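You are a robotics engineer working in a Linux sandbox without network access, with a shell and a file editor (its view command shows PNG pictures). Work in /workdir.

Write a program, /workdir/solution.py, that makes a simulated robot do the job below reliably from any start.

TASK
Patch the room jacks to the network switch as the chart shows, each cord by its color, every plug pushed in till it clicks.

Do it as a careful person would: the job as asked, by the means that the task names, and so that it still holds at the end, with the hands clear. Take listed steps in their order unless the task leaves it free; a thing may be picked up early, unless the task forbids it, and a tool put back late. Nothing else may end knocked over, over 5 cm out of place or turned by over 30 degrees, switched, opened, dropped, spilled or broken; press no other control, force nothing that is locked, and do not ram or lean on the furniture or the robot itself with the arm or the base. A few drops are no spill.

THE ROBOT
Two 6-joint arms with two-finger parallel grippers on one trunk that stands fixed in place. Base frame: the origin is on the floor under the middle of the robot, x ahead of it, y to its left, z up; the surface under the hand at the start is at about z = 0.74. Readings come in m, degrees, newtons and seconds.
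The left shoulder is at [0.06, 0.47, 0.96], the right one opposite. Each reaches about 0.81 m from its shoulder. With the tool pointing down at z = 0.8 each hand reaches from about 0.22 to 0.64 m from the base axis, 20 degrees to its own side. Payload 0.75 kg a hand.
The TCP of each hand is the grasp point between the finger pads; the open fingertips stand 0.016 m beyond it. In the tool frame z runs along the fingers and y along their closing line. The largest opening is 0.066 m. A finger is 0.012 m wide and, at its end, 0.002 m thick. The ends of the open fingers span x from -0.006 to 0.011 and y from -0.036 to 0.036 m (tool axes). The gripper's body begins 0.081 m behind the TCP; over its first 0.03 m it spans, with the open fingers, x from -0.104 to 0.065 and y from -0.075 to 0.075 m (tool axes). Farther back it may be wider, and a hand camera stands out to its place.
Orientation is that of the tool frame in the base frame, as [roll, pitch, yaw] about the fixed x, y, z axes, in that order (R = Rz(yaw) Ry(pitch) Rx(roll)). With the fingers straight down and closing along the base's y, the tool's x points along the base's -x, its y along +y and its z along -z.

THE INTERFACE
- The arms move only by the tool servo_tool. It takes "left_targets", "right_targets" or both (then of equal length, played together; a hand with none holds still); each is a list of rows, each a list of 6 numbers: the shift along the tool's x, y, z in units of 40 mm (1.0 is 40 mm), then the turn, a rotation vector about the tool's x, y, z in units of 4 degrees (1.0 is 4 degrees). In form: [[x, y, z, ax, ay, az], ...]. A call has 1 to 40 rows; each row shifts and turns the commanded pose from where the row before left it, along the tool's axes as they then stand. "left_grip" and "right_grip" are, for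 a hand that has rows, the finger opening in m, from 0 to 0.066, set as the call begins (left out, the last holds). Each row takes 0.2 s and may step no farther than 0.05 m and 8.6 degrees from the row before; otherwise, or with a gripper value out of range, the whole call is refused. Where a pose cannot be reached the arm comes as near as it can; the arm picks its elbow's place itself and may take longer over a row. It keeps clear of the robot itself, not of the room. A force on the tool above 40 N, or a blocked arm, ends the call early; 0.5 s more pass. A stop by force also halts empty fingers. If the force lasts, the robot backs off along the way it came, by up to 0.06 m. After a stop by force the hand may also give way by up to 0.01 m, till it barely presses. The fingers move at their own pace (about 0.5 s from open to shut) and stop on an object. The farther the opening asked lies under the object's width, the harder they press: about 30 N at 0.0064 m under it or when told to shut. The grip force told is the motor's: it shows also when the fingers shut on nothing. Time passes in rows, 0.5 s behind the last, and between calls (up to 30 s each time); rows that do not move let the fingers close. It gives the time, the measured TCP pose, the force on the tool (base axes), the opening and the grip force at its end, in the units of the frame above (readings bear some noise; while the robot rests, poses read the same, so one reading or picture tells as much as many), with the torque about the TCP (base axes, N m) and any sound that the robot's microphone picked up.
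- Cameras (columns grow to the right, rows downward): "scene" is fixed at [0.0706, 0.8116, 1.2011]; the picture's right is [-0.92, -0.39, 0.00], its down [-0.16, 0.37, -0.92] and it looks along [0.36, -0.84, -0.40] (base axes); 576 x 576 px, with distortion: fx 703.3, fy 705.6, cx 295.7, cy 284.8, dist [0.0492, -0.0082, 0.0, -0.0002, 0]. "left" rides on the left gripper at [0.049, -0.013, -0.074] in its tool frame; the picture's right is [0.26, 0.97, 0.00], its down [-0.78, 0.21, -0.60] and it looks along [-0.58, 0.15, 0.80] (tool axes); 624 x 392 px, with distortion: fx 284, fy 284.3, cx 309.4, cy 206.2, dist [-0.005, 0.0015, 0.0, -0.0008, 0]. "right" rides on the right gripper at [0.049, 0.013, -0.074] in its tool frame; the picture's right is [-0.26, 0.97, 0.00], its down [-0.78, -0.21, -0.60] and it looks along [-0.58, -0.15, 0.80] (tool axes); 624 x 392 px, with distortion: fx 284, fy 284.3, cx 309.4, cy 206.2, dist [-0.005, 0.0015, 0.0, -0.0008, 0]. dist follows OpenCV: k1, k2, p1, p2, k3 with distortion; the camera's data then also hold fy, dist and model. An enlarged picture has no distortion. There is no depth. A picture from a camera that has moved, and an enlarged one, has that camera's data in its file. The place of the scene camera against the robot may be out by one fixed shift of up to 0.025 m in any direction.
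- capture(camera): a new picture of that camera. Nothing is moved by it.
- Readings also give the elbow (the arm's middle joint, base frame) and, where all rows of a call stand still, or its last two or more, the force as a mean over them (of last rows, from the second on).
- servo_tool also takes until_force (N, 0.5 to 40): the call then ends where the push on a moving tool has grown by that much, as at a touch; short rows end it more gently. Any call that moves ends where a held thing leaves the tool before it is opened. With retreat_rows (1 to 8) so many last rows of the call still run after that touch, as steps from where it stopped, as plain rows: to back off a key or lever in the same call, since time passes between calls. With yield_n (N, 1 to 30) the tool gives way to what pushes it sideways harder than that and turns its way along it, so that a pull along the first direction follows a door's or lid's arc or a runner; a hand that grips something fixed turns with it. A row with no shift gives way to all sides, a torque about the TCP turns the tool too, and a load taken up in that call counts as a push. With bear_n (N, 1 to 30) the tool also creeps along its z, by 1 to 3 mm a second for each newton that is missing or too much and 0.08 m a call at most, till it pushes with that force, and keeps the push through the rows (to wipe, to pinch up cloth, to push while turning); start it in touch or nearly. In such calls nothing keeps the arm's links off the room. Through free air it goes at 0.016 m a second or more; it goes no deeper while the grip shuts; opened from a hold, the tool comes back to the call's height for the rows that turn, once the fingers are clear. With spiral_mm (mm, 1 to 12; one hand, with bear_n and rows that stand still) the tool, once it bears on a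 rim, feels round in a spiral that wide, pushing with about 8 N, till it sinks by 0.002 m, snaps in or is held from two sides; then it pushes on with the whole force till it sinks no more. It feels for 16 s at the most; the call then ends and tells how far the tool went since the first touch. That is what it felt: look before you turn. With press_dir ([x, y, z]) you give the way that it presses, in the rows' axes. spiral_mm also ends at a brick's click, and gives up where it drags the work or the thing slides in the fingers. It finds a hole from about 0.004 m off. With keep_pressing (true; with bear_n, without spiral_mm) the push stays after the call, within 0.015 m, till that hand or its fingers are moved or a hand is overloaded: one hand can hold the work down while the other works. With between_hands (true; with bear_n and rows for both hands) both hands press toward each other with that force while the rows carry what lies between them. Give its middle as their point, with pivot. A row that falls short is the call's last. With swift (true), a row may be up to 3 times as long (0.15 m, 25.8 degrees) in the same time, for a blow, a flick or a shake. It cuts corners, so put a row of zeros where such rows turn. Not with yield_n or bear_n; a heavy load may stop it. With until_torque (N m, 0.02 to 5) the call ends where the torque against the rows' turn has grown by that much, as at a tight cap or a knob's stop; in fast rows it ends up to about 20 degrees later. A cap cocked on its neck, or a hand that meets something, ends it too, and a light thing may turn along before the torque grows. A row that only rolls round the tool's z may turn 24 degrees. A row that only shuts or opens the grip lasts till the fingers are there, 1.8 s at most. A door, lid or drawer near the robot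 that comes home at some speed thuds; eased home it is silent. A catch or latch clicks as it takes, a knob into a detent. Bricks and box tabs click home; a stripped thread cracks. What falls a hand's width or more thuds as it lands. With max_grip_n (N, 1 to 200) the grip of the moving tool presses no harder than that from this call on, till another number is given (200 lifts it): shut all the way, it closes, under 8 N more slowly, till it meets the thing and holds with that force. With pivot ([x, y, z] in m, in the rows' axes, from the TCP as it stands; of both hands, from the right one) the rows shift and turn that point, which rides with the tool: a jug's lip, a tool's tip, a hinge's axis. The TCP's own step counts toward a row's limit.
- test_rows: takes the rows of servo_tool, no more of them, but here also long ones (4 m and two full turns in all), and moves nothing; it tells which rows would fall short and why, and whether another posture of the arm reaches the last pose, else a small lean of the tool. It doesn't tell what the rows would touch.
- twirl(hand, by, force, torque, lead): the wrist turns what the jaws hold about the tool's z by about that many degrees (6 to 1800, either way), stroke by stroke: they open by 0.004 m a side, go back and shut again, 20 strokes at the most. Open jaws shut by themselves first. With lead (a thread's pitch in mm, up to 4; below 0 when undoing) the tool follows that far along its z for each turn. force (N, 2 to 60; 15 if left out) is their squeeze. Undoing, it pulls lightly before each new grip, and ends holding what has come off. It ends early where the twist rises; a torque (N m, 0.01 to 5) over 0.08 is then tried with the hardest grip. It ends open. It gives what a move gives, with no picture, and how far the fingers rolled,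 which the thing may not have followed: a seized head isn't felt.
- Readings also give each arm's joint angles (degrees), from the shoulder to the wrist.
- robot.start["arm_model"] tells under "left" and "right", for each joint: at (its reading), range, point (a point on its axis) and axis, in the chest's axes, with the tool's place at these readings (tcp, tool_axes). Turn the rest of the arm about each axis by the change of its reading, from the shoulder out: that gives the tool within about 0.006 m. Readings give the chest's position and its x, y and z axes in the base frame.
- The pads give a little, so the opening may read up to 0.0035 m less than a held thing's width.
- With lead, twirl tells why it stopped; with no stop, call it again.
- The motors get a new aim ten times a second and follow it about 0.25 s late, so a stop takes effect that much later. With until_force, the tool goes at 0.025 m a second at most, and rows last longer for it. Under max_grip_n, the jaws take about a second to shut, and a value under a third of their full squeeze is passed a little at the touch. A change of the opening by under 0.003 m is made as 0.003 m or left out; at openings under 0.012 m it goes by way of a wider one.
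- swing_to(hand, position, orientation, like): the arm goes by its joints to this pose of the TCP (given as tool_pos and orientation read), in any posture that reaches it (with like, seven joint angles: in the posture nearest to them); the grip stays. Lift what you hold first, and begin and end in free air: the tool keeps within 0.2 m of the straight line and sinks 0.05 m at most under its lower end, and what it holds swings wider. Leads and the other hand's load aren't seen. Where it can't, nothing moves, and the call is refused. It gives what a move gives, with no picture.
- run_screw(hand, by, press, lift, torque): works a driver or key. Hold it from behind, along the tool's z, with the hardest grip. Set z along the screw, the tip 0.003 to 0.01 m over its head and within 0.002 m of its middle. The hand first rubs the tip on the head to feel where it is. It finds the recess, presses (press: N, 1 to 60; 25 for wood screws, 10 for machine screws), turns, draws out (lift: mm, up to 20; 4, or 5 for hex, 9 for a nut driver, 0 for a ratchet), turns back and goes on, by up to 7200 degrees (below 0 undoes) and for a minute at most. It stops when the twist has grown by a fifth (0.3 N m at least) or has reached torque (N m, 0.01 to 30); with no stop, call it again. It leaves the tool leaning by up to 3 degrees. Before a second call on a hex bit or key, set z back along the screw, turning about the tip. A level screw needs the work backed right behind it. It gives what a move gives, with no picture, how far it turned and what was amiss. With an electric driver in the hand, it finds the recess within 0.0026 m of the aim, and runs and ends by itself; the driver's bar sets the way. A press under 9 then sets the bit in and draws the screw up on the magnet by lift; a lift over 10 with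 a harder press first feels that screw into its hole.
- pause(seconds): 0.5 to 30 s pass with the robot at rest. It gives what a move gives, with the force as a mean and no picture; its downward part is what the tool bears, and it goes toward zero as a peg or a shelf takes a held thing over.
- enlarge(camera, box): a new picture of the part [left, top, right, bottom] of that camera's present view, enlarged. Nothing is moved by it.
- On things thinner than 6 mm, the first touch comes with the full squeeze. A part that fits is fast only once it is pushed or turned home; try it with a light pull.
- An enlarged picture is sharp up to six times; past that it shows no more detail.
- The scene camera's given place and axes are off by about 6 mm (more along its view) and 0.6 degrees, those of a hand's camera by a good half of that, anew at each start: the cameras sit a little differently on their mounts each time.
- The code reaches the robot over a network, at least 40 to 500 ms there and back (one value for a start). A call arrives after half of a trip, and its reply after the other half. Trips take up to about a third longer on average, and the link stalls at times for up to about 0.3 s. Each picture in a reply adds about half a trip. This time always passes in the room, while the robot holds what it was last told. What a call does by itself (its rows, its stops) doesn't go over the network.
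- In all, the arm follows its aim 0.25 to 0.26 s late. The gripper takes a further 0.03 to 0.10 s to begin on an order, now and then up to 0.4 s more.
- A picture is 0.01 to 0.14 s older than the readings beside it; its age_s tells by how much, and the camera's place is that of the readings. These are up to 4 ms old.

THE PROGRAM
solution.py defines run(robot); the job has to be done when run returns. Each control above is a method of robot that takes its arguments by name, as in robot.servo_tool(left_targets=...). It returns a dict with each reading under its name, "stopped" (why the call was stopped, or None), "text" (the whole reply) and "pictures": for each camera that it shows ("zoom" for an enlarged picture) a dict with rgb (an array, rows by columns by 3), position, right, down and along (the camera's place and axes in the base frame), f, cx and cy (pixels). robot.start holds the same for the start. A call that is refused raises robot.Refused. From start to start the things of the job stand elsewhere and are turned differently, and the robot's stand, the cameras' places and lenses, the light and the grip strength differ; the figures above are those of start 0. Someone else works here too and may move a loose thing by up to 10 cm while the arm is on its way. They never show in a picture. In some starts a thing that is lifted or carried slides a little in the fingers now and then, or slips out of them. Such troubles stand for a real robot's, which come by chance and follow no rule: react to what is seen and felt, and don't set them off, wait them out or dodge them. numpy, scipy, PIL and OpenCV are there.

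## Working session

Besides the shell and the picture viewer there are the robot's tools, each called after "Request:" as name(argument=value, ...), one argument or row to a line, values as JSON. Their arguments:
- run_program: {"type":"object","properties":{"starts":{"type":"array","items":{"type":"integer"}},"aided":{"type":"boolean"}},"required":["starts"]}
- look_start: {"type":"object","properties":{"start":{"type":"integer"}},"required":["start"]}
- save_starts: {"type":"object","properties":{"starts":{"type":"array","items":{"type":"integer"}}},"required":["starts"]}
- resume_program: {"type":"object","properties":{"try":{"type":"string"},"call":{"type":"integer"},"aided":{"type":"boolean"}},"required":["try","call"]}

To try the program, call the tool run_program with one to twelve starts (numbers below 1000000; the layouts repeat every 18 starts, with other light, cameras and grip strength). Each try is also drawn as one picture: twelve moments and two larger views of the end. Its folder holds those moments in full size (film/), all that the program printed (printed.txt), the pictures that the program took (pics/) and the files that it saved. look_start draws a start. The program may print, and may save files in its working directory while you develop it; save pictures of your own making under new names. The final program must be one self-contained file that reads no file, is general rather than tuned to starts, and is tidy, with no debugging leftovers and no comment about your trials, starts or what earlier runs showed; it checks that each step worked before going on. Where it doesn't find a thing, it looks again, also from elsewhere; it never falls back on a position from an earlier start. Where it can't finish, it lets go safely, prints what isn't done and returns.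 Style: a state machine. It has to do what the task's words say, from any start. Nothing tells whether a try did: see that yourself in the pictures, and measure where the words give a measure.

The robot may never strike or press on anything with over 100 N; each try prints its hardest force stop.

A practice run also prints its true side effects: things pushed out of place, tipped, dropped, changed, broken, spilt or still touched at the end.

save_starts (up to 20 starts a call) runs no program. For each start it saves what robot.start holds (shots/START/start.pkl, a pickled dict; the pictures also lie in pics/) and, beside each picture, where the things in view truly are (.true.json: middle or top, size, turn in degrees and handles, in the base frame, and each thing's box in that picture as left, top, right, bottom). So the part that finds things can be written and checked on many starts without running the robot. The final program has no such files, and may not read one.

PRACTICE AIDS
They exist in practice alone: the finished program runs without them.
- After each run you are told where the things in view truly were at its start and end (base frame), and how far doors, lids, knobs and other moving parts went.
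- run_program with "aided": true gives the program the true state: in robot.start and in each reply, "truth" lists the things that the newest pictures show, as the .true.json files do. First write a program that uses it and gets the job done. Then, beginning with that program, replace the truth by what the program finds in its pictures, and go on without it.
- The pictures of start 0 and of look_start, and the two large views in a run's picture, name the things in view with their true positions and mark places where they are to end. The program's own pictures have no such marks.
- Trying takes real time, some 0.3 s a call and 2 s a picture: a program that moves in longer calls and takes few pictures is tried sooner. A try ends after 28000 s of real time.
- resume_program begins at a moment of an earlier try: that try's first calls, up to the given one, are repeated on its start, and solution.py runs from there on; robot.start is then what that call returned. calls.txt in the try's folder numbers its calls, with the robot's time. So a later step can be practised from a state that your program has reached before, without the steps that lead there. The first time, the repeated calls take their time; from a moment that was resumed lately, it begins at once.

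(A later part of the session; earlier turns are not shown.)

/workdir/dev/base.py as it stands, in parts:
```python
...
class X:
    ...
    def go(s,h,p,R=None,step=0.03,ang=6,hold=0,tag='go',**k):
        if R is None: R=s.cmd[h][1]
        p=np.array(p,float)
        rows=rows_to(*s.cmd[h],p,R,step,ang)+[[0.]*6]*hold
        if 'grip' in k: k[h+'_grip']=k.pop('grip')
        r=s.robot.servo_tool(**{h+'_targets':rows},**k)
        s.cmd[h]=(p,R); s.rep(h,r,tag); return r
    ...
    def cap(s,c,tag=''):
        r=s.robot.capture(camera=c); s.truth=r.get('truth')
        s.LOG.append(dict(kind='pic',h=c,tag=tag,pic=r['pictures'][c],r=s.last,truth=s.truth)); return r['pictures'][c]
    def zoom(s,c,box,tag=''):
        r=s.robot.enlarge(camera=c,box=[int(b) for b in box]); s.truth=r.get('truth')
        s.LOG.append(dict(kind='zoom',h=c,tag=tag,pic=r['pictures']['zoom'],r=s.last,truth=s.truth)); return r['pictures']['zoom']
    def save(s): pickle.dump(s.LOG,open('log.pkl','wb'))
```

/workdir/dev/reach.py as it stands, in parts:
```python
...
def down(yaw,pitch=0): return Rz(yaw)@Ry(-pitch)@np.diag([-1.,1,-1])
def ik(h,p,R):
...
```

```bash
cd /workdir; mkdir -p src; cat > src/10_geometry.py <<'EOF'
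import itertools

import cv2
import numpy as np
from scipy.ndimage import gaussian_filter1d
from scipy.spatial.transform import Rotation

MM = 0.001
DEG = np.pi / 180
TABLE_Z = 0.74
COLOURS = ("blue", "red", "green", "yellow")

# Panel frame: origin on the front faces, midway along the row of jacks; x into the jacks, z up.
ROOM_JACKS = 175 * MM - 30 * MM * np.arange(6)
SWITCH_JACKS = -55 * MM - 30 * MM * np.arange(5)
JACK_Y = np.concatenate([ROOM_JACKS, SWITCH_JACKS])
JACK_HALF = np.array([6.5, 4.53]) * MM
JACK_Z = TABLE_Z + 40 * MM
BOX_BOTTOM, BOX_TOP, BOX_DEPTH, BOX_MARGIN = -30.3 * MM, 39.5 * MM, 75 * MM, 23 * MM

# Plug frame: origin where the nose meets the boot; x toward the tip, z toward the contacts.
NOSE = np.array([[0, -5.9, -4.4], [12.7, 5.9, 4.4]]) * MM
BOOT = np.array([[-23.3, -7.0, -6.5], [0, 7.0, 6.5]]) * MM
CONE = np.array([[-36.0, -4.6, -4.6], [-23.3, 4.6, 4.6]]) * MM
NOSE_ROUNDING, BOOT_ROUNDING = 0.2 * MM, 2.0 * MM

# A finger in tool axes, y counted outward from its pad.
TIP_FRONT = np.array([0, -0.1, 16]) * MM
TIP_BACK = np.array([9.6, -0.1, 16]) * MM
FINGER_RIDGE = np.array([-16, 4.4, -30]) * MM
FINGER_PARTS = (
    np.array([[0, -0.1, 16], [9.8, -0.1, 16], [10.2, 2.5, 16], [0, 2.5, 16], [-16, 4.4, -30],
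              [20, 2.2, -30], [21, 24, -28], [-16, 24, -28]]) * MM,
    np.array([[-16, 4.4, -30], [20, 2.2, -30], [21, 33, -24], [-16, 33, -24], [-20, 6, -62],
              [20, 4, -62], [20, 52, -62], [-20, 52, -62], [20, 46, -34], [-20, 46, -34]]) * MM,
)


# ---------------------------------------------------------------- frames

def frame(position=(0, 0, 0), roll=0.0, pitch=0.0, yaw=0.0):
    """A 4 x 4 pose from a position and fixed-axis angles in degrees."""
    pose = np.eye(4)
    pose[:3, :3] = Rotation.from_euler("xyz", [roll, pitch, yaw], degrees=True).as_matrix()
    pose[:3, 3] = position
    return pose


def from_vector(vector):
    pose = np.eye(4)
    pose[:3, :3] = Rotation.from_rotvec(vector[3:]).as_matrix()
    pose[:3, 3] = vector[:3]
    return pose


def to_vector(pose):
    return np.concatenate([pose[:3, 3], Rotation.from_matrix(pose[:3, :3]).as_rotvec()])


def inverse(pose):
    result = np.eye(4)
    result[:3, :3] = pose[:3, :3].T
    result[:3, 3] = -pose[:3, :3].T @ pose[:3, 3]
    return result


def apply(pose, points):
    return np.asarray(points) @ pose[:3, :3].T + pose[:3, 3]


def shifted(pose, shift):
    result = pose.copy()
    result[:3, 3] += shift
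    return result


def unit(vectors):
    return vectors / (np.linalg.norm(vectors, axis=-1, keepdims=True) + 1e-12)


def heading(pose):
    return np.arctan2(pose[1, 0], pose[0, 0]) / DEG


def wrap(degrees):
    return (degrees + 180) % 360 - 180


def ramp(values, low, high):
    return np.clip((values - low) / (high - low), 0, 1)


def grid(*axes):
    return np.stack(np.meshgrid(*axes, indexing="ij"), -1).reshape(-1, len(axes))


def corners(box):
    return grid(*np.asarray(box).T)


def spread(shift_mm, turn_degrees):
    """Standard deviations of a pose: three shifts, then three turns."""
    return np.concatenate([np.ones(3) * shift_mm * MM, np.ones(3) * turn_degrees * DEG])


def behind_box(eye, points, box):
    """Which points the box hides from the eye."""
    sight = points - eye + 1e-12
    near, far = (box[0] - eye) / sight, (box[1] - eye) / sight
    enter, leave = np.minimum(near, far).max(-1), np.maximum(near, far).min(-1)
    return (enter < leave) & (enter < 0.997) & (leave > 0)


def camera_pose(picture):
    u, _, v = np.linalg.svd(np.column_stack([picture["right"], picture["down"], picture["along"]]))
    pose = np.eye(4)
    pose[:3, :3], pose[:3, 3] = u @ v, picture["position"]
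    return pose


def finger_points(points, side, opening):
    return (points + [0, opening / 2, 0]) * [1, side, 1]


EOF
cat > src/20_view.py <<'EOF'
# ---------------------------------------------------------------- pictures

class View:
    """A hand camera's picture. It projects points that are given in that hand's tool frame."""

    def __init__(self, picture, mount, opening, cast=(0.0, 0.0)):
        self.matrix = np.array([[picture["f"], 0, picture["cx"]],
                                [0, picture.get("fy", picture["f"]), picture["cy"]], [0, 0, 1]])
        self.rgb = np.ascontiguousarray(picture["rgb"])
        if np.any(picture.get("dist", 0)):
            self.rgb = cv2.undistort(self.rgb, self.matrix, np.array(picture["dist"], float))
        self.size = np.array(self.rgb.shape[1::-1])
        self.focal, self.mount, self.opening = picture["f"], mount, opening
        smooth = cv2.GaussianBlur(self.rgb.astype(np.float32), (0, 0), 0.7) + 3
        self.tone = np.sqrt(smooth)
        self.bright = self.tone.max(2)
        self.warm = np.log(smooth[..., 0] / smooth[..., 1]) - np.float32(cast[0])
        self.sallow = np.log(smooth[..., 1] / smooth[..., 2]) - np.float32(cast[1])
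        self.maps = {}
        self.clear = self._clear_of_fingers()

    def _clear_of_fingers(self):
        mask = np.zeros(self.rgb.shape[:2], np.uint8)
        for side, part in itertools.product((1, -1), FINGER_PARTS):
            pixels = self.project(finger_points(part, side, self.opening))
            cv2.fillConvexPoly(mask, cv2.convexHull(pixels.round().astype(np.int32)), 1)
        margin = 2 * int(1 + 0.003 * self.focal) + 1
        mask = cv2.dilate(mask, np.ones((margin, margin), np.uint8))
        mask[:2], mask[-2:], mask[:, :2], mask[:, -2:] = 1, 1, 1, 1
        return (1 - mask).astype(np.float32)

    def project(self, points):
        local = apply(inverse(self.mount), points)
        pixels = local[..., :2] / np.maximum(local[..., 2:], 4 * MM)
        return np.clip(pixels * np.diag(self.matrix)[:2] + self.matrix[:2, 2], -30000, 30000)

    def rays(self, pixels):
        flat = (np.asarray(pixels, float) - self.matrix[:2, 2]) / np.diag(self.matrix)[:2]
        return np.concatenate([flat, np.ones_like(flat[..., :1])], -1) @ self.mount[:3, :3].T

    def eye(self, pose):
        """The camera's place in the frame of a thing whose pose in the tool frame is given."""
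        return apply(inverse(pose), self.mount[:3, 3])

    def likeness(self, name):
        """How much each pixel has a cord's colour, a nose's grey or a finger's black (0 to 1)."""
        if name not in self.maps:
            warm, sallow = self.warm, self.sallow
            hue = np.hypot(warm + 0.03, sallow + 0.02)
            self.maps[name] = {
                "red": lambda: ramp(warm, 0.3, 0.55) * ramp(sallow, 0.55, 0.4),
                "green": lambda: ramp(warm, -0.05, -0.25) * ramp(sallow, 0.05, 0.2),
                "blue": lambda: ramp(warm + sallow, -0.2, -0.5) * ramp(sallow, -0.05, -0.2),
                "yellow": lambda: ramp(sallow, 0.45, 0.7) * ramp(abs(warm - 0.15), 0.3, 0.2),
                "grey": lambda: ramp(hue, 0.26, 0.13) * ramp(self.bright, 6.0, 7.5),
                "black": lambda: ramp(hue, 0.3, 0.17) * ramp(self.bright, 9.0, 7.5),
            }[name]().astype(np.float32)
        return self.maps[name]


def sample(image, pixels):
    """The image's values at any array of pixel places; 0 outside of it."""
    flat = pixels.reshape(-1, 2).astype(np.float32)
    padded = np.zeros((-(-max(len(flat), 1) // 1024) * 1024, 2), np.float32)
    padded[:len(flat)] = flat
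    values = cv2.remap(image, padded.reshape(-1, 1024, 2), None, cv2.INTER_LINEAR)
    return values.reshape(-1, *image.shape[2:])[:len(flat)].reshape(*pixels.shape[:-1], *image.shape[2:])


class Edges:
    """Points on a model's edges and the way to recognise them in an image.

    kind: "step" (the image rises outward), "line" (a ridge) or "any" (a change of colour).
    """

    def __init__(self, points, tangents, outward, image, kind, least, masked=True):
        self.points, self.tangents, self.outward = points, tangents, outward
        self.image, self.kind, self.least, self.masked = image, kind, least, masked

    def normals(self, view, pose):
        pixels = view.project(apply(pose, self.points))
        along = view.project(apply(pose, self.points + 0.1 * MM * self.tangents)) - pixels
        away = view.project(apply(pose, self.points + 0.1 * MM * self.outward)) - pixels
        normals = unit(along[:, ::-1] * [1, -1])
        return pixels, normals * np.where((normals * away).sum(1) < 0, -1, 1)[:, None]

    def search(self, view, pose, reach):
        """Looks across each edge for its place in the image: points, pixels and normals found."""
        pixels, normals = self.normals(view, pose)
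        radius = max(2.0, reach * view.focal / np.linalg.norm(self.points - view.eye(pose), axis=1).mean())
        steps = np.arange(-radius - 2, radius + 2.01, 0.5)
        places = pixels[:, None] + steps[:, None] * normals[:, None]
        sideways = normals[:, None, ::-1] * [1, -1]
        profile = sum(sample(self.image, places + k * sideways) for k in (-1.5, 0, 1.5)) / 3
        if self.kind == "line":
            response = -8 * gaussian_filter1d(profile, 2.0, axis=1, order=2)
        else:
            response = 2 * gaussian_filter1d(profile, 1.4, axis=1, order=1)
        if self.kind == "any":
            response = np.linalg.norm(response, axis=2)
        usable = sample(view.clear if self.masked else np.ones_like(view.clear), places) > 0.99
        peak = np.zeros_like(usable)
        peak[:, 1:-1] = (response[:, 1:-1] >= response[:, :-2]) & (response[:, 1:-1] > response[:, 2:])
        rating = response * peak * usable * (abs(steps) <= radius) * (1 - 0.5 * (steps / (radius + 2)) ** 2)
        best = rating.argmax(1).clip(1, len(steps) - 2)
        before, at, after = (response[np.arange(len(best)), best + k] for k in (-1, 0, 1))
        offset = steps[best] + 0.25 * (before - after) / np.minimum(before - 2 * at + after, -1e-9)
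        expected = usable[:, len(steps) // 2]
        found = expected & (rating.max(1) > self.least)
        return self.points[found], (pixels + offset[:, None] * normals)[found], normals[found], expected.sum()


def straight_edges(segments, spacing):
    """Points, tangents and outward directions along (start, end, outward) segments."""
    points, tangents, outward = [], [], []
    for start, end, out in segments:
        start, end = np.asarray(start), np.asarray(end)
        count = max(3, int(np.linalg.norm(end - start) / spacing))
        points.append(start + (np.arange(count)[:, None] + 1) / (count + 1) * (end - start))
        tangents.append(np.tile(unit(end - start), (count, 1)))
        outward.append(np.tile(out, (count, 1)))
    return np.vstack(points), np.vstack(tangents), np.vstack(outward)


def fit_pose(views, outline, pose, deviations, reaches_mm, prior=None):
    """Fits a thing's pose in the tool frame to its edges.

    outline(view, pose) lists the Edges to look for. Returns the pose, the share of the expected
    edge points that were found where the pose puts them, and their number.
    """
    prior = pose if prior is None else prior
    good = expected = 0
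    for reach in reaches_mm:
        matches = [(view, *edges.search(view, pose, reach * MM))
                   for view in views for edges in outline(view, pose) if len(edges.points)]
        expected = sum(match[4] for match in matches)
        for _ in range(4):
            normal = np.diag(deviations ** -2.0)
            gradient = normal @ to_vector(inverse(prior) @ pose)
            good = 0
            for view, points, pixels, normals, _count in matches:
                to_camera = inverse(view.mount) @ pose
                local = apply(to_camera, points)
                depth = np.maximum(local[:, 2:], 4 * MM)
                error = ((view.project(apply(pose, points)) - pixels) * normals).sum(1)
                lever = np.hstack([normals, -(normals * local[:, :2]).sum(1, keepdims=True) / depth])
                lever = lever * view.focal / depth @ to_camera[:3, :3]
                jacobian = np.hstack([lever, np.cross(points, lever)])
                scale = np.maximum(0.5, 0.25 * reach * MM * view.focal / depth[:, 0])
                weight = 0.5 / (scale ** 2 + error ** 2) * (abs(error) < 6 * scale)
                normal += jacobian.T @ (jacobian * weight[:, None])
                gradient += jacobian.T @ (weight * error)
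                good += (abs(error) < np.maximum(1.0, 0.15 * MM * view.focal / depth[:, 0])).sum()
            pose = pose @ from_vector(-np.linalg.solve(normal, gradient))
    return pose, good / max(expected, 1), good


def best_shift(view, edges, pose, shifts):
    """Of the shifts (in the thing's frame), the one that lays its step edges best on the image's."""
    pixels, normals = edges.normals(view, pose)
    scale = view.focal / np.linalg.norm(edges.points - view.eye(pose), axis=1).mean()
    blur = max(0.8, 0.3 * MM * scale)
    smooth = cv2.GaussianBlur(edges.image, (0, 0), blur)
    slope = np.dstack(np.gradient(smooth)[::-1]) * (blur + 0.7)
    if edges.masked:
        slope = slope * view.clear[..., None]
    near = (abs(pixels - view.size / 2) < view.size / 2 + abs(shifts).max() * scale).all(1)
    places = view.project(apply(pose, edges.points[near] + shifts[:, None]))
    rating = np.clip((sample(slope.astype(np.float32), places) * normals[near]).sum(2) / edges.least, -1, 2).sum(1)
    return pose @ frame(shifts[rating.argmax()])


# ---------------------------------------------------------------- fingers

def finger_edges(view, image, least):
    segments = []
    for side in (1, -1):
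        front, back, ridge = finger_points(np.array([TIP_FRONT, TIP_BACK, FINGER_RIDGE]), side, view.opening)
        segments += [(front, back, (0, -side, 0.3)), (front, (front + ridge) / 2, (0, -side, 0))]
    return Edges(*straight_edges(segments, 0.8 * MM), image, "step", least, masked=False)


def fit_fingers(views):
    """Where the pictures show the fingers against where the mount puts them: a pose, and its quality."""
    shifts = grid(*[np.arange(-14, 14.1, 1.0) * MM] * 3)
    rating = np.zeros(len(shifts))
    for view in views:
        inside, outside = [], []
        for side in (1, -1):
            inside.append(finger_points(np.array([[1.5, 0.5, 15], [8.5, 0.7, 15], [5, 0.8, 14], [-1, 2, 9], [-3, 2.5, 3],
                                                  [10, 3, 9], [11, 6, 3]]) * MM, side, view.opening))
            outside.append(finger_points(np.array([[0, -1.5, 16], [5, -1.5, 16], [9.6, -1.5, 16], [-2.5, -1, 9],
                                                   [-4.5, -0.5, 3], [12, 0, 17.5], [14.5, 4, 15], [16, 8, 11]]) * MM,
                                         side, view.opening))
        for points, sign in ((np.vstack(inside), 1), (np.vstack(outside), -1)):
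            rating += sign * sample(view.likeness("black"), view.project(points + shifts[:, None])).mean(1)
    pose = frame(shifts[(rating - np.linalg.norm(shifts, axis=1)).argmax()])
    pose, _, _ = fit_pose(views, lambda view, _: [finger_edges(view, -view.likeness("black"), 0.08)],
                          pose, spread(5, 0.1), (2.0, 1.0))
    pose, share, _ = fit_pose(views, lambda view, _: [finger_edges(view, view.bright, 0.1)],
                              pose, spread(2, 0.35), (0.6, 0.3, 0.2))
    return pose, share


# ---------------------------------------------------------------- panel

def jack_corners(jack):
    half = JACK_HALF * [[1, -1], [-1, -1], [-1, 1], [1, 1]]
    return np.column_stack([np.zeros(4), JACK_Y[jack] + half[:, 0], half[:, 1]])


def box_of(jacks):
    return np.array([[0, jacks[-1] - BOX_MARGIN, BOX_BOTTOM], [BOX_DEPTH, jacks[0] + BOX_MARGIN, BOX_TOP]])


def jack_edges(view, jacks, spacing=1.0 * MM):
    segments = []
    for jack in jacks:
        quad = jack_corners(jack)
        segments += [(quad[k], quad[(k + 1) % 4], out)
                     for k, out in enumerate([(0, 0, -1), (0, -1, 0), (0, 0, 1), (0, 1, 0)])]
    return Edges(*straight_edges(segments, spacing), view.bright, "step", 0.35)


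def panel_outline(view, empty_jacks):
    """The openings of the empty jacks, the lines between the jacks and the boxes' lower edges."""
    found = [jack_edges(view, empty_jacks)]
    for row, sign, lines in ((ROOM_JACKS, -1, ROOM_JACKS[1:] + 15 * MM), (SWITCH_JACKS, 1, SWITCH_JACKS[1:] + 15 * MM)):
        upright = [((0, y, -10 * MM), (0, y, 31 * MM), (0, 1, 0)) for y in lines]
        found.append(Edges(*straight_edges(upright, 2 * MM), sign * view.tone[..., 1], "line", 0.15))
        lower = [((0, row[0] + 18 * MM, BOX_BOTTOM), (0, row[-1] - 18 * MM, BOX_BOTTOM), (0, 0, 1))]
        found.append(Edges(*straight_edges(lower, 4 * MM), view.tone[..., 2], "step", 0.25))
    return found


def dark_quads(view):
    """Four-cornered dark spots, as pixel corners."""
    quads = []
    for level in (5.0, 6.0, 7.0, 8.0, 9.5):
        contours, _ = cv2.findContours((view.bright < level).astype(np.uint8), cv2.RETR_LIST, cv2.CHAIN_APPROX_NONE)
        for contour in contours:
            area = cv2.contourArea(contour)
            if not 15 < area < 9000:
                continue
            hull = cv2.convexHull(contour)
            quad = cv2.approxPolyDP(hull, 0.06 * cv2.arcLength(hull, True), True)
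            if len(quad) != 4 or area < 0.85 * cv2.contourArea(hull) or cv2.contourArea(quad) < 0.7 * area:
                continue
            quad = quad.reshape(4, 2).astype(float)
            if all(np.linalg.norm(quad.mean(0) - other.mean(0)) > 4 for other in quads):
                quads.append(quad)
    return quads


def jack_rows(view, tool):
    """Evenly spaced rows of jack openings: (places in the base frame from left to right, on blue)."""
    eye, spots = apply(tool, view.mount[:3, 3]), []
    for quad in dark_quads(view):
        rays = view.rays(np.vstack([quad.mean(0), quad])) @ tool[:3, :3].T
        if rays[0, 2] > -0.15 or rays[0, 0] < 0.2:
            continue
        middle = eye + rays[0] * (JACK_Z - eye[2]) / rays[0, 2]
        face = eye + rays[1:] * ((middle[0] - eye[0]) / rays[1:, :1])
        width, height = 2 * abs(face - middle).mean(0)[1:]
        if 7 * MM < width < 19 * MM and 4.5 * MM < height < 13 * MM:
            around = view.project(apply(inverse(tool), middle + np.array([[0, 0, -13], [0, 11, 0], [0, -11, 0]]) * MM))
            spots.append((middle, sample(view.likeness("blue"), around).mean() > 0.5))
    rows = []
    for blue in (False, True):
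        places = np.array([middle for middle, on_blue in spots if on_blue == blue])
        best = []
        for first, second in itertools.permutations(places, 2):
            step = second - first
            if not (22 * MM < np.linalg.norm(step) < 40 * MM and -step[1] > abs(step[0])):
                continue
            row = [first, second]
            while True:
                distances = np.linalg.norm(places - (2 * row[-1] - row[-2]), axis=1)
                if distances.min() > 5 * MM:
                    break
                row.append(places[distances.argmin()])
            best = max(best, row, key=len)
        if len(best) >= 3:
            rows.append((np.array(best), blue))
    return rows


def panel_from_row(view, tool, places, blue):
    """The panel's pose in the tool frame from one box's whole row of jacks."""
    row = SWITCH_JACKS if blue else ROOM_JACKS
    eye = apply(tool, view.mount[:3, 3])
    step = (places[-1] - places[0]) / (len(row) - 1)
    middle = eye + (places.mean(0) - eye) * 30 * MM / np.linalg.norm(step)
    pose = inverse(tool) @ frame(middle, yaw=np.arctan2(step[0], -step[1]) / DEG) @ frame((0, -row.mean(), 0))
    model = np.column_stack([0 * row, row, 0 * row])
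    pixels = view.project(apply(inverse(tool), places))
    weights = 1 / spread(30, (4, 4, 20))
    for _ in range(5):
        def misfit(change):
            return np.concatenate([(view.project(apply(pose @ from_vector(change), model)) - pixels).ravel(), change * weights])
        jacobian = np.column_stack([(misfit(1e-5 * axis) - misfit(np.zeros(6))) / 1e-5 for axis in np.eye(6)])
        pose = pose @ from_vector(-np.linalg.lstsq(jacobian, misfit(np.zeros(6)), rcond=None)[0])
    return pose


# ---------------------------------------------------------------- plugs

def box_outline(eye, box, rounding, spacing):
    """The outline of a rounded box as the eye sees it: points, tangents and outward directions."""
    inner, segments = box + [[rounding], [-rounding]], []
    for along, first_side, second_side in itertools.product(range(3), (0, 1), (0, 1)):
        i, j = (along + 1) % 3, (along + 2) % 3
        start, end = inner[0].copy(), inner[1].copy()
        start[i] = end[i] = inner[first_side, i]
        start[j] = end[j] = inner[second_side, j]
        sight = eye - start
        sign_i, sign_j = 2 * first_side - 1, 2 * second_side - 1
        if (sign_i * sight[i] > 0) == (sign_j * sight[j] > 0):
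            continue
        out = np.zeros(3)
        out[i], out[j] = sight[j], -sight[i]
        out = unit(out) * np.sign(out[i] * sign_i + out[j] * sign_j)
        segments.append((start + rounding * out, end + rounding * out, out))
    return straight_edges(segments, spacing)


def plug_outlines(eye, spacing):
    """The visible outlines of the boot and of the nose."""
    boot, nose = box_outline(eye, BOOT, BOOT_ROUNDING, spacing), box_outline(eye, NOSE, NOSE_ROUNDING, spacing)
    boot_seen = ~behind_box(eye, boot[0], NOSE) & ~behind_box(eye, boot[0], CONE)
    nose_seen = ~behind_box(eye, nose[0], BOOT + [[0, 0, 0], [0.3 * MM, 0, 0]]) & (nose[0][:, 0] > 1 * MM)
    return [part[boot_seen] for part in boot], [part[nose_seen] for part in nose]


def plug_by_colour(colour):
    def outline(view, pose):
        boot, nose = plug_outlines(view.eye(pose), 1.0 * MM)
        return [Edges(*boot, -view.likeness(colour), "step", 0.05), Edges(*nose, -view.likeness("grey"), "step", 0.05)]
    return outline


def plug_by_contrast(view, pose):
    boot, nose = plug_outlines(view.eye(pose), 0.8 * MM)
    return [Edges(*boot, view.tone, "any", 0.12), Edges(*nose, view.tone, "any", 0.12)]


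def rate_plug(view, colour, pose, shifts):
    """How well a plug explains the picture (up to 1) at the pose, moved by each of the shifts (tool axes)."""
    eye = view.eye(pose)
    boot, nose = plug_outlines(eye, 3.5 * MM)
    in_boot = grid([-20, -14, -8, -3], [-4.5, 0, 4.5], [-3, 5]) * MM
    in_nose = grid([2, 5, 8, 11], [-4, 0, 4], [-2, 4]) * MM
    in_cone = grid([-34, -31, -28, -25], [-1, 1], [1]) * MM
    off_boot, off_nose = boot[0] + 2.2 * MM * boot[2], nose[0] + 2.2 * MM * nose[2]
    parts = ((in_boot[~behind_box(eye, in_boot, NOSE)], colour, 0.4),
             (in_nose[~behind_box(eye, in_nose, BOOT)], "grey", 0.45),
             (in_cone, colour, 0.15),
             (off_boot[~behind_box(eye, off_boot, CONE)], colour, -0.45),
             (off_nose, colour, -0.1), (off_nose, "grey", -0.15))
    rating = np.zeros(len(shifts))
    for points, name, weight in parts:
        if len(points):
            pixels = view.project(apply(pose, points) + shifts[:, None])
            clear = sample(view.clear, pixels)
            rating += weight * (sample(view.likeness(name), pixels) * clear).sum(1) / np.maximum(clear.sum(1), 0.7 * len(points))
    return rating


def match_plug(view, tool, colour, place, headings):
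    """The best pose (tool frame) of a plug that lies with its boot near the place, and its rating."""
    to_tool = inverse(tool)
    sight = apply(to_tool, place) - view.mount[:3, 3]
    across = unit(np.cross(sight, to_tool[:3, 2] + [0.01, 0.02, 0]))
    axes = np.array([across, unit(np.cross(sight, across)), unit(sight)])
    steep = max(0.3, -unit(sight) @ to_tool[:3, 2])
    shifts = grid(np.arange(-6, 6.1, 2), np.arange(-6, 6.1, 2), np.array([-10, 0, 10]) / steep) * MM @ axes
    best = (-1.0, None)
    for yaw in headings:
        pose = to_tool @ frame(place, yaw=yaw) @ frame((-BOOT[:, 0].mean(), 0, 0))
        rating = rate_plug(view, colour, pose, shifts)
        if rating.max() > best[0]:
            best = (rating.max(), shifted(pose, shifts[rating.argmax()]))
    return best[1], best[0]


def fit_plug(views, colour, pose, deviations, reaches_mm=(3, 2, 1)):
    """Refines a plug's pose in the tool frame. Returns it and the share of its outline that fits."""
    rough, _, _ = fit_pose(views, plug_by_colour(colour), pose, deviations, reaches_mm)
    fine, share, count = fit_pose(views, plug_by_contrast, rough, deviations, (0.6, 0.4, 0.25), prior=pose)
    return fine, share * min(1.0, count / 25)


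def boot_places(view, tool, colour, middle, half_size):
    """Places on the table, within the given rectangle, where the colour lies thicker than a cord."""
    xs, ys = (np.arange(m - h, m + h, MM) for m, h in zip(middle, half_size))
    points = grid(xs, ys, [TABLE_Z + BOOT[1, 2]]).reshape(len(xs), len(ys), 3)
    seen = sample(view.likeness(colour) * view.clear, view.project(apply(inverse(tool), points)))
    thick = cv2.GaussianBlur(seen, (0, 0), 4.5)
    peaks = np.argwhere((thick == cv2.dilate(thick, np.ones((13, 13), np.uint8))) & (thick > 0.5))
    places = []
    for index in sorted(map(tuple, peaks), key=lambda at: -thick[at]):
        if all(np.linalg.norm(points[index] - other) > 7 * MM for other in places):
            places.append(points[index])
    return places


EOF
cat > build.sh <<'EOF'
#!/bin/sh
# build.sh [footer]: joins src/ into dev/main.py and solution.py
cd /workdir; cat src/*.py > dev/main.py; cat dev/main.py $1 > solution.py
EOF
chmod +x build.sh; cat src/*.py > dev/main.py
cat > tmp/t7.py <<'EOF'
import sys; sys.path.insert(0,'dev')
from main import *; import pickle,time
np.set_printoptions(precision=2,suppress=True,linewidth=160)
def vec(T): return to_vector(T)/spread(1,1)
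def tool(r,h): return frame(r[h+'_tool_pos'],*r[h+'_orientation'])
for i in range(18):
    st=pickle.load(open(f'shots/{i}/start.pkl','rb')); o=[]
    for h in ('left','right'):
        p=st['pictures'][h]; M=inverse(tool(st,h))@camera_pose(p)
        v=View(p,M,st[h+'_grip_width'],(0.03,0.09)); t=time.time(); E,sh=fit_fingers([v]); o.append(f'{vec(E)} {sh:.2f}')
    print(i,*o,round(time.time()-t,2),vec(M)[:3])
EOF
python3 tmp/t7.py
```

```text
0 [ 3.25 -4.09 -7.04  0.12  0.05  0.05] 0.99 [-2.26 -1.13  4.1   0.11  0.06 -0.01] 0.95 0.06 [ 48.61  11.01 -73.2 ]
1 [-0.57 -5.16 -4.09  0.04  0.12 -0.04] 0.98 [-3.65  7.08  0.96 -0.2  -0.01  0.13] 0.99 0.06 [ 46.29  13.41 -73.22]
2 [-0.56 -1.44  0.23 -0.18  0.06  0.35] 1.00 [ 5.41 -1.25 -2.12  0.2   0.14 -0.02] 1.00 0.06 [ 48.58  11.79 -73.43]
3 [-2.14 -0.75 -6.37  0.05  0.22 -0.03] 0.99 [ 2.16  1.84 -2.61  0.22  0.2  -0.24] 1.00 0.06 [ 49.89  13.62 -73.6 ]
4 [ 0.33 -1.93 -9.85 -0.14  0.23  0.08] 0.94 [ 0.55  5.06 -0.68 -0.01  0.24 -0.13] 1.00 0.07 [ 47.11  12.83 -73.61]
5 [-2.71 -3.86 -0.71  0.27  0.05 -0.19] 0.99 [ 2.31  0.81  1.02 -0.01  0.24 -0.2 ] 0.99 0.06 [ 48.39  11.07 -73.44]
6 [-1.81  3.05 -0.97  0.01  0.04  0.02] 0.98 [-1.81  1.67  1.16  0.32  0.14 -0.09] 1.00 0.07 [ 50.39  12.39 -73.31]
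7 [-1.99  4.38  2.93 -0.03  0.24  0.11] 1.00 [ 2.25 -0.98 -2.43  0.08  0.12  0.03] 1.00 0.06 [ 50.79  12.89 -73.41]
8 [-4.41 -2.05 -1.92  0.04  0.11 -0.1 ] 1.00 [ 2.98  5.3  -7.54  0.18  0.13 -0.18] 0.99 0.07 [ 49.11  14.46 -73.39]
9 [ 3.99 -2.93  5.36  0.06  0.22  0.07] 1.00 [-4.25 -4.42  4.44 -0.05  0.2   0.08] 1.00 0.06 [ 49.92  12.69 -73.63]
10 [-2.95  0.65  0.57  0.29  0.15 -0.29] 1.00 [-2.02 -1.97  4.59 -0.02  0.21 -0.02] 1.00 0.06 [ 47.8   11.67 -73.13]
11 [-3.32  2.77  0.99  0.05  0.21  0.05] 1.00 [ 3.55 -3.61  2.06  0.07  0.15  0.07] 1.00 0.06 [ 50.12  10.99 -73.31]
12 [ 0.16 -1.52 -2.41 -0.03  0.23  0.11] 0.98 [-3.08 -0.29 -3.7   0.38  0.11 -0.31] 0.96 0.06 [ 46.69  12.36 -73.36]
13 [-0.48  1.04 -8.74  0.16  0.11 -0.11] 1.00 [-0.64 -1.28 -1.12  0.04  0.08 -0.02] 1.00 0.06 [ 50.39  12.98 -73.34]
14 [-0.35 -1.74 -3.56  0.13  0.14 -0.01] 1.00 [ 1.14  1.86  5.05 -0.2   0.23  0.31] 1.00 0.06 [ 50.14  12.93 -73.55]
15 [-2.59 -3.52 -2.09  0.05  0.12  0.12] 0.99 [ 1.15  0.77 -7.83 -0.33 -0.05  0.17] 1.00 0.06 [ 47.26  13.61 -73.3 ]
16 [-0.48  0.73 -3.46  0.15  0.3  -0.12] 0.98 [ 3.69  2.68 -3.6   0.12  0.17 -0.14] 0.98 0.06 [ 47.91  14.19 -73.37]
17 [-1.05  1.42 -4.15 -0.    0.07  0.16] 1.00 [-6.01  1.1   3.   -0.11  0.07  0.18] 0.95 0.07 [ 47.88  14.79 -73.15]
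```

```bash
cd /workdir; cat > dev/dbg.py <<'EOF'
import sys; sys.path.insert(0,'/workdir/dev')
from main import *; import pickle,time
np.set_printoptions(precision=2,suppress=True,linewidth=170)
def vec(T): return to_vector(T)/spread(1,1)
def rpy(T): return np.r_[T[:3,3]*1000,Rotation.from_matrix(T[:3,:3]).as_euler('xyz',degrees=True)]
def toolof(r,h): return frame(r[h+'_tool_pos'],*r[h+'_orientation'])
def draw(v,items,gamma=0.7,mask=False):
    im=(255*(v.rgb[...,::-1]/255.)**gamma).astype(np.uint8).copy()
    if mask: im[v.clear<.5,0]=120
    for P,col in items:
        for p in v.project(P): cv2.circle(im,tuple(p.round().astype(int)),1 if v.focal>500 else 0,col,-1)
    return im[::-1,::-1].copy()
def plugpts(v,T):
    b,n=plug_outlines(v.eye(T),1.5*MM); return apply(T,np.vstack([b[0],n[0]]))
def mont(ims,cols=3,out='/workdir/tmp/m.png',scale=1):
    if scale!=1: ims=[cv2.resize(i,None,fx=scale,fy=scale,interpolation=cv2.INTER_AREA) for i in ims]
    H=max(i.shape[0] for i in ims);W=max(i.shape[1] for i in ims); rows=(len(ims)+cols-1)//cols
    M=np.zeros((rows*H,cols*W,3),np.uint8)
    for k,i in enumerate(ims): M[k//cols*H:k//cols*H+i.shape[0],k%cols*W:k%cols*W+i.shape[1]]=i
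    cv2.imwrite(out,M)
EOF
cat > tmp/t8.py <<'EOF'
import sys; sys.path.insert(0,'dev')
from dbg import *
st=pickle.load(open('shots/0/start.pkl','rb')); NOM={};MO={}
for h in ('left','right'):
    p=st['pictures'][h]; M=inverse(toolof(st,h))@camera_pose(p); NOM[h]=M
    E,sh=fit_fingers([View(p,M,st[h+'_grip_width'],(0.02,0.08))]); MO[h]=inverse(E)@M
L=[l for l in pickle.load(open('runs/004_start0/log.pkl','rb')) if l['kind']!='move']
last={}; D=[]; ims=[]
for i in range(0,len(L)):
    l=L[i]; h=l['h']
    if l['kind']!='pic': continue
    ls=[l]+([L[i+1]] if L[i+1]['kind']=='zoom' else [])
    vs=[View(k['pic'],MO[h],l['r'][h+'_grip_width'],(0.02,0.08)) for k in ls]; T=camera_pose(l['pic'])@inverse(NOM[h])
    t=time.time()
    rows=[r for v in vs[::-1] for r in jack_rows(v,T)]
    full=[r for r in rows if len(r[0])==(5 if r[1] else 6)]
    if h not in last: P=panel_from_row(vs[-1],T,*full[0])
    else:
        P=inverse(T)@last[h]
        P=best_shift(vs[0],jack_edges(vs[0],range(11),2*MM),P,grid([-6,0,6],np.arange(-12,12.1,.75),np.arange(-12,12.1,.75))*MM)
    P,sh,n=fit_pose(vs,lambda v,p:panel_outline(v,range(11)),P,spread(15,4),(2,1.2,.6,.3))
    last[h]=T@P
    print(i,h,[(len(r[0]),int(r[1])) for r in rows],rpy(T@P),round(sh,2),n,round(time.time()-t,2))
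    plugs=[]
    for col in COLOURS:
        for pl in boot_places(vs[0],frame((.466,.118,.78))@inverse(P),col,(0.33,0.1),(0.13,0.3)):
            Tt=frame((.466,.118,.78))@inverse(P)
            G,r=match_plug(vs[0],Tt,col,pl,range(0,360,10))
            if r>0.4:
                G2,s2=fit_plug(vs,col,G,spread((5,5,5),(4,4,12))); plugs.append(G2)
                print('     ',col,round(r,2),rpy(Tt@G2@frame((-0.0117,0,0))),round(s2,2),round(rate_plug(vs[0],col,G2,np.zeros((1,3)))[0],2),round(time.time()-t,2))
    D.append((h,np.array(l['r'][h+'_joint angles']),T,P,l['r'].get(h+'_mean force')))
    if i in (0,8,16,27): ims.append(draw(vs[0],[(apply(P,np.vstack([e.points for e in panel_outline(vs[0],range(11))])),(0,0,255))]+[(plugpts(vs[0],G),(0,255,255)) for G in plugs],mask=True))
mont(ims,2); pickle.dump(D,open('tmp/D.pkl','wb'))
EOF
python3 tmp/t8.py
```

```text
0 left [(6, 0)] [469.21 127.94 793.99  -0.57  -1.46   3.01] 0.99 802 0.1
      blue 0.92 [305.86  51.04 746.53   1.22  -0.1  114.32] 0.98 0.92 0.25
      red 0.95 [395.54 215.2  744.8    4.18  -1.16 -53.66] 1.0 0.93 0.37
      red 0.96 [358.74 195.47 744.27   2.97  -1.11 -51.75] 1.0 0.92 0.47
      yellow 0.96 [293.4  143.33 743.6    0.79  -1.16 -79.77] 1.0 0.96 0.99
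2 left [(5, 0), (5, 0)] [467.5  122.65 794.75  -1.75  -0.99   2.48] 1.0 722 0.17
      red 0.94 [397.92 215.76 739.95   1.65  -1.45 -53.69] 1.0 0.95 0.29
      red 0.71 [360.74 195.58 739.19   0.67  -2.03 -51.55] 0.99 0.65 0.39
4 left [(4, 0), (4, 0)] [466.36 121.23 794.89  -2.2   -0.06   2.19] 1.0 530 0.14
      red 0.79 [402.2  215.24 734.58  -5.45  -1.6  -65.95] 0.42 0.74 0.26
6 left [(4, 0), (4, 0)] [463.64 121.4  792.64  -2.22   0.13   2.22] 1.0 518 0.15
      red 0.87 [395.87 213.01 740.95   1.25   5.43 -60.9 ] 0.49 0.81 0.27
8 left [] [461.09 121.04 789.74  -2.11  -0.81   2.65] 0.94 276 0.18
      red 0.81 [402.05 216.58 735.53  -1.33  -1.63 -55.11] 0.96 0.78 0.31
      green 0.91 [427.56  14.11 740.54   7.87   1.03  59.87] 0.99 0.92 0.42
10 left [(3, 1), (3, 1)] [456.97 121.38 786.95  -2.17  -2.01   2.64] 0.97 511 0.15
      green 1.0 [431.46  11.67 736.92   3.37  -1.48  62.52] 0.97 1.0 0.28
      green 0.8 [388.54  33.15 739.46   0.86   0.6   62.04] 0.99 0.78 0.38
12 left [(6, 0), (6, 0)] [449.38 125.7  779.35  -4.4   -4.94   0.1 ] 0.22 169 0.17
      red 0.99 [380.5  191.09 762.42   0.72   3.76 -47.2 ] 0.98 1.0 0.29
      red 0.67 [417.28 214.48 761.99  -1.48   3.56 -49.31] 0.97 0.62 0.39
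14 left [(4, 0)] [460.51 124.68 789.1   -1.95 -17.87   2.75] 0.46 316 0.15
      red 0.86 [358.82 196.32 759.95  -3.38   4.75 -49.68] 0.87 0.87 0.29
      red 0.83 [400.95 216.29 764.24  -2.1   -1.44 -57.16] 0.43 0.88 0.39
      red 0.44 [267.96 287.7  739.77   2.01  -2.96 137.23] 0.48 0.33 0.49
      green 0.88 [392.05  41.75 763.42   9.53   2.96  62.67] 0.95 0.93 1.0
16 right [(5, 1)] [467.33 108.08 781.03  -1.1   -1.06  -2.47] 0.99 669 0.09
      blue 0.96 [304.61  45.11 750.4    0.29   0.1  114.23] 0.9 0.98 0.2
      blue 0.46 [262.13  21.   748.2    1.61   1.6  110.75] 1.0 0.53 0.3
      red 0.88 [356.05 189.16 750.72   9.88   0.12 -51.96] 0.99 0.9 0.41
      red 0.44 [393.96 230.49 734.81   0.36  -2.02 -61.94] 0.63 0.35 0.51
      green 0.99 [425.97  11.09 744.06  -3.51   0.17  61.78] 0.99 1.0 0.61
      green 0.95 [385.67  32.58 745.03   0.85   1.42  62.39] 0.97 0.97 0.71
      yellow 0.86 [291.24 138.14 753.31   0.43   0.2  -80.17] 0.93 0.82 1.21
18 right [(5, 1), (5, 1)] [472.99 108.83 782.48  -0.62  -0.57  -3.35] 0.96 660 0.16
      green 1.0 [430.51  11.57 737.89   1.16  -0.74  62.36] 0.99 1.0 0.3
      green 0.95 [387.7   32.85 740.37   0.78   0.03  62.61] 0.98 0.97 0.41
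20 right [(4, 1), (4, 1)] [478.26 109.1  784.45  -0.25  -0.11  -3.82] 0.98 528 0.12
      green 1.0 [431.51  11.51 736.96   1.79  -0.57  62.23] 0.97 1.0 0.26
      green 0.88 [388.82  32.78 738.84   0.99   1.27  62.38] 1.0 0.88 0.37
22 right [(5, 1), (5, 1)] [478.88 111.66 782.59   0.46   1.04  -2.46] 0.96 649 0.17
      blue 0.87 [305.08  49.55 737.73   2.48  -3.1  114.73] 0.97 0.72 0.28
      green 1.0 [427.12   7.21 740.77  -0.58   0.96  60.23] 0.97 1.0 0.4
24 right [(3, 1)] [470.48 110.93 781.7   -0.16   0.92  -2.77] 0.87 538 0.11
      red 0.9 [360.19 193.41 741.64  -0.08   3.41 -49.41] 0.95 0.29 0.23
      green 0.9 [429.6   11.01 738.85   1.64  -0.53  61.68] 0.98 0.87 0.34
      green 0.75 [387.46  32.24 741.19   1.49   1.49  61.45] 1.0 0.76 0.43
      yellow 0.87 [294.48 137.36 745.31  -2.63  -2.06 -80.07] 0.94 0.85 0.52
25 right [] [472.56 110.65 782.39  -0.29   3.02  -3.01] 0.86 517 0.17
      green 1.0 [432.25  11.48 736.13   0.29  -1.17  61.78] 0.97 1.0 0.3
      green 0.95 [389.58  32.51 736.99  -0.69   0.76  61.65] 1.0 0.93 0.4
      yellow 0.94 [296.24 136.69 737.8   -1.25  -1.66 -80.11] 0.95 0.91 0.52
27 right [] [473.85 110.41 782.36  -0.4    3.94  -3.11] 0.82 348 0.14
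      green 1.0 [433.05  11.39 735.24  -0.91  -1.8   62.15] 0.98 1.0 0.29
      green 0.93 [390.49  32.69 735.2   -1.21   0.27  61.77] 0.98 0.9 0.39
```

```bash
cd /workdir; sed -i 's/^JACK_Z = TABLE_Z + 40 \* MM/JACK_Z = TABLE_Z + 50 * MM/' src/10_geometry.py; cat src/*.py > dev/main.py; cat > solution.py <<'EOF'
import sys; sys.path.insert(0,'/workdir/dev')
from base import *
def run(robot):
    x=X(robot); rng=np.random.default_rng(1)
    T=robot.start['truth']
    g=np.mean([t['centre'] for t in T if t['name'] in('green plug','red plug','blue plug','yellow plug')],0)
    try:
        for h,o,sg in (('left','right',1),('right','left',-1)):
            x.go(o,[0.30,-sg*0.35,1.0],down(0))
            yc=g[1]+sg*0.11
            for dx,dy,z,yaw,pit in ((-.05,0,.93,0,0),(-.03,0,.9,0,10),(0,0,.86,0,20),(.02,0,.82,0,30),(.02,-.05*sg,.82,0,30),(.02,.05*sg,.82,0,30),(0,-.06,.83,25,30),(0,-.1,.85,50,25),(0,-.05,.88,20,0),(0,.05,.88,-20,0),(0,.1,.85,-50,25),(0,.06,.83,-25,30),(-.08,0,.84,0,40),(0,0,.95,0,-15),(-.05,0,.93,0,0)):
                p=np.array([g[0]+dx,yc+dy,z]); q=ik(h,p,down(yaw,pit))
                if q is None or q[1]>67: continue
                x.go(h,p,down(yaw,pit),hold=3); x.cap(h); x.zoom(h,[160,100,460,288])
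    finally: x.save()
EOF
```

```text
(no output)
```

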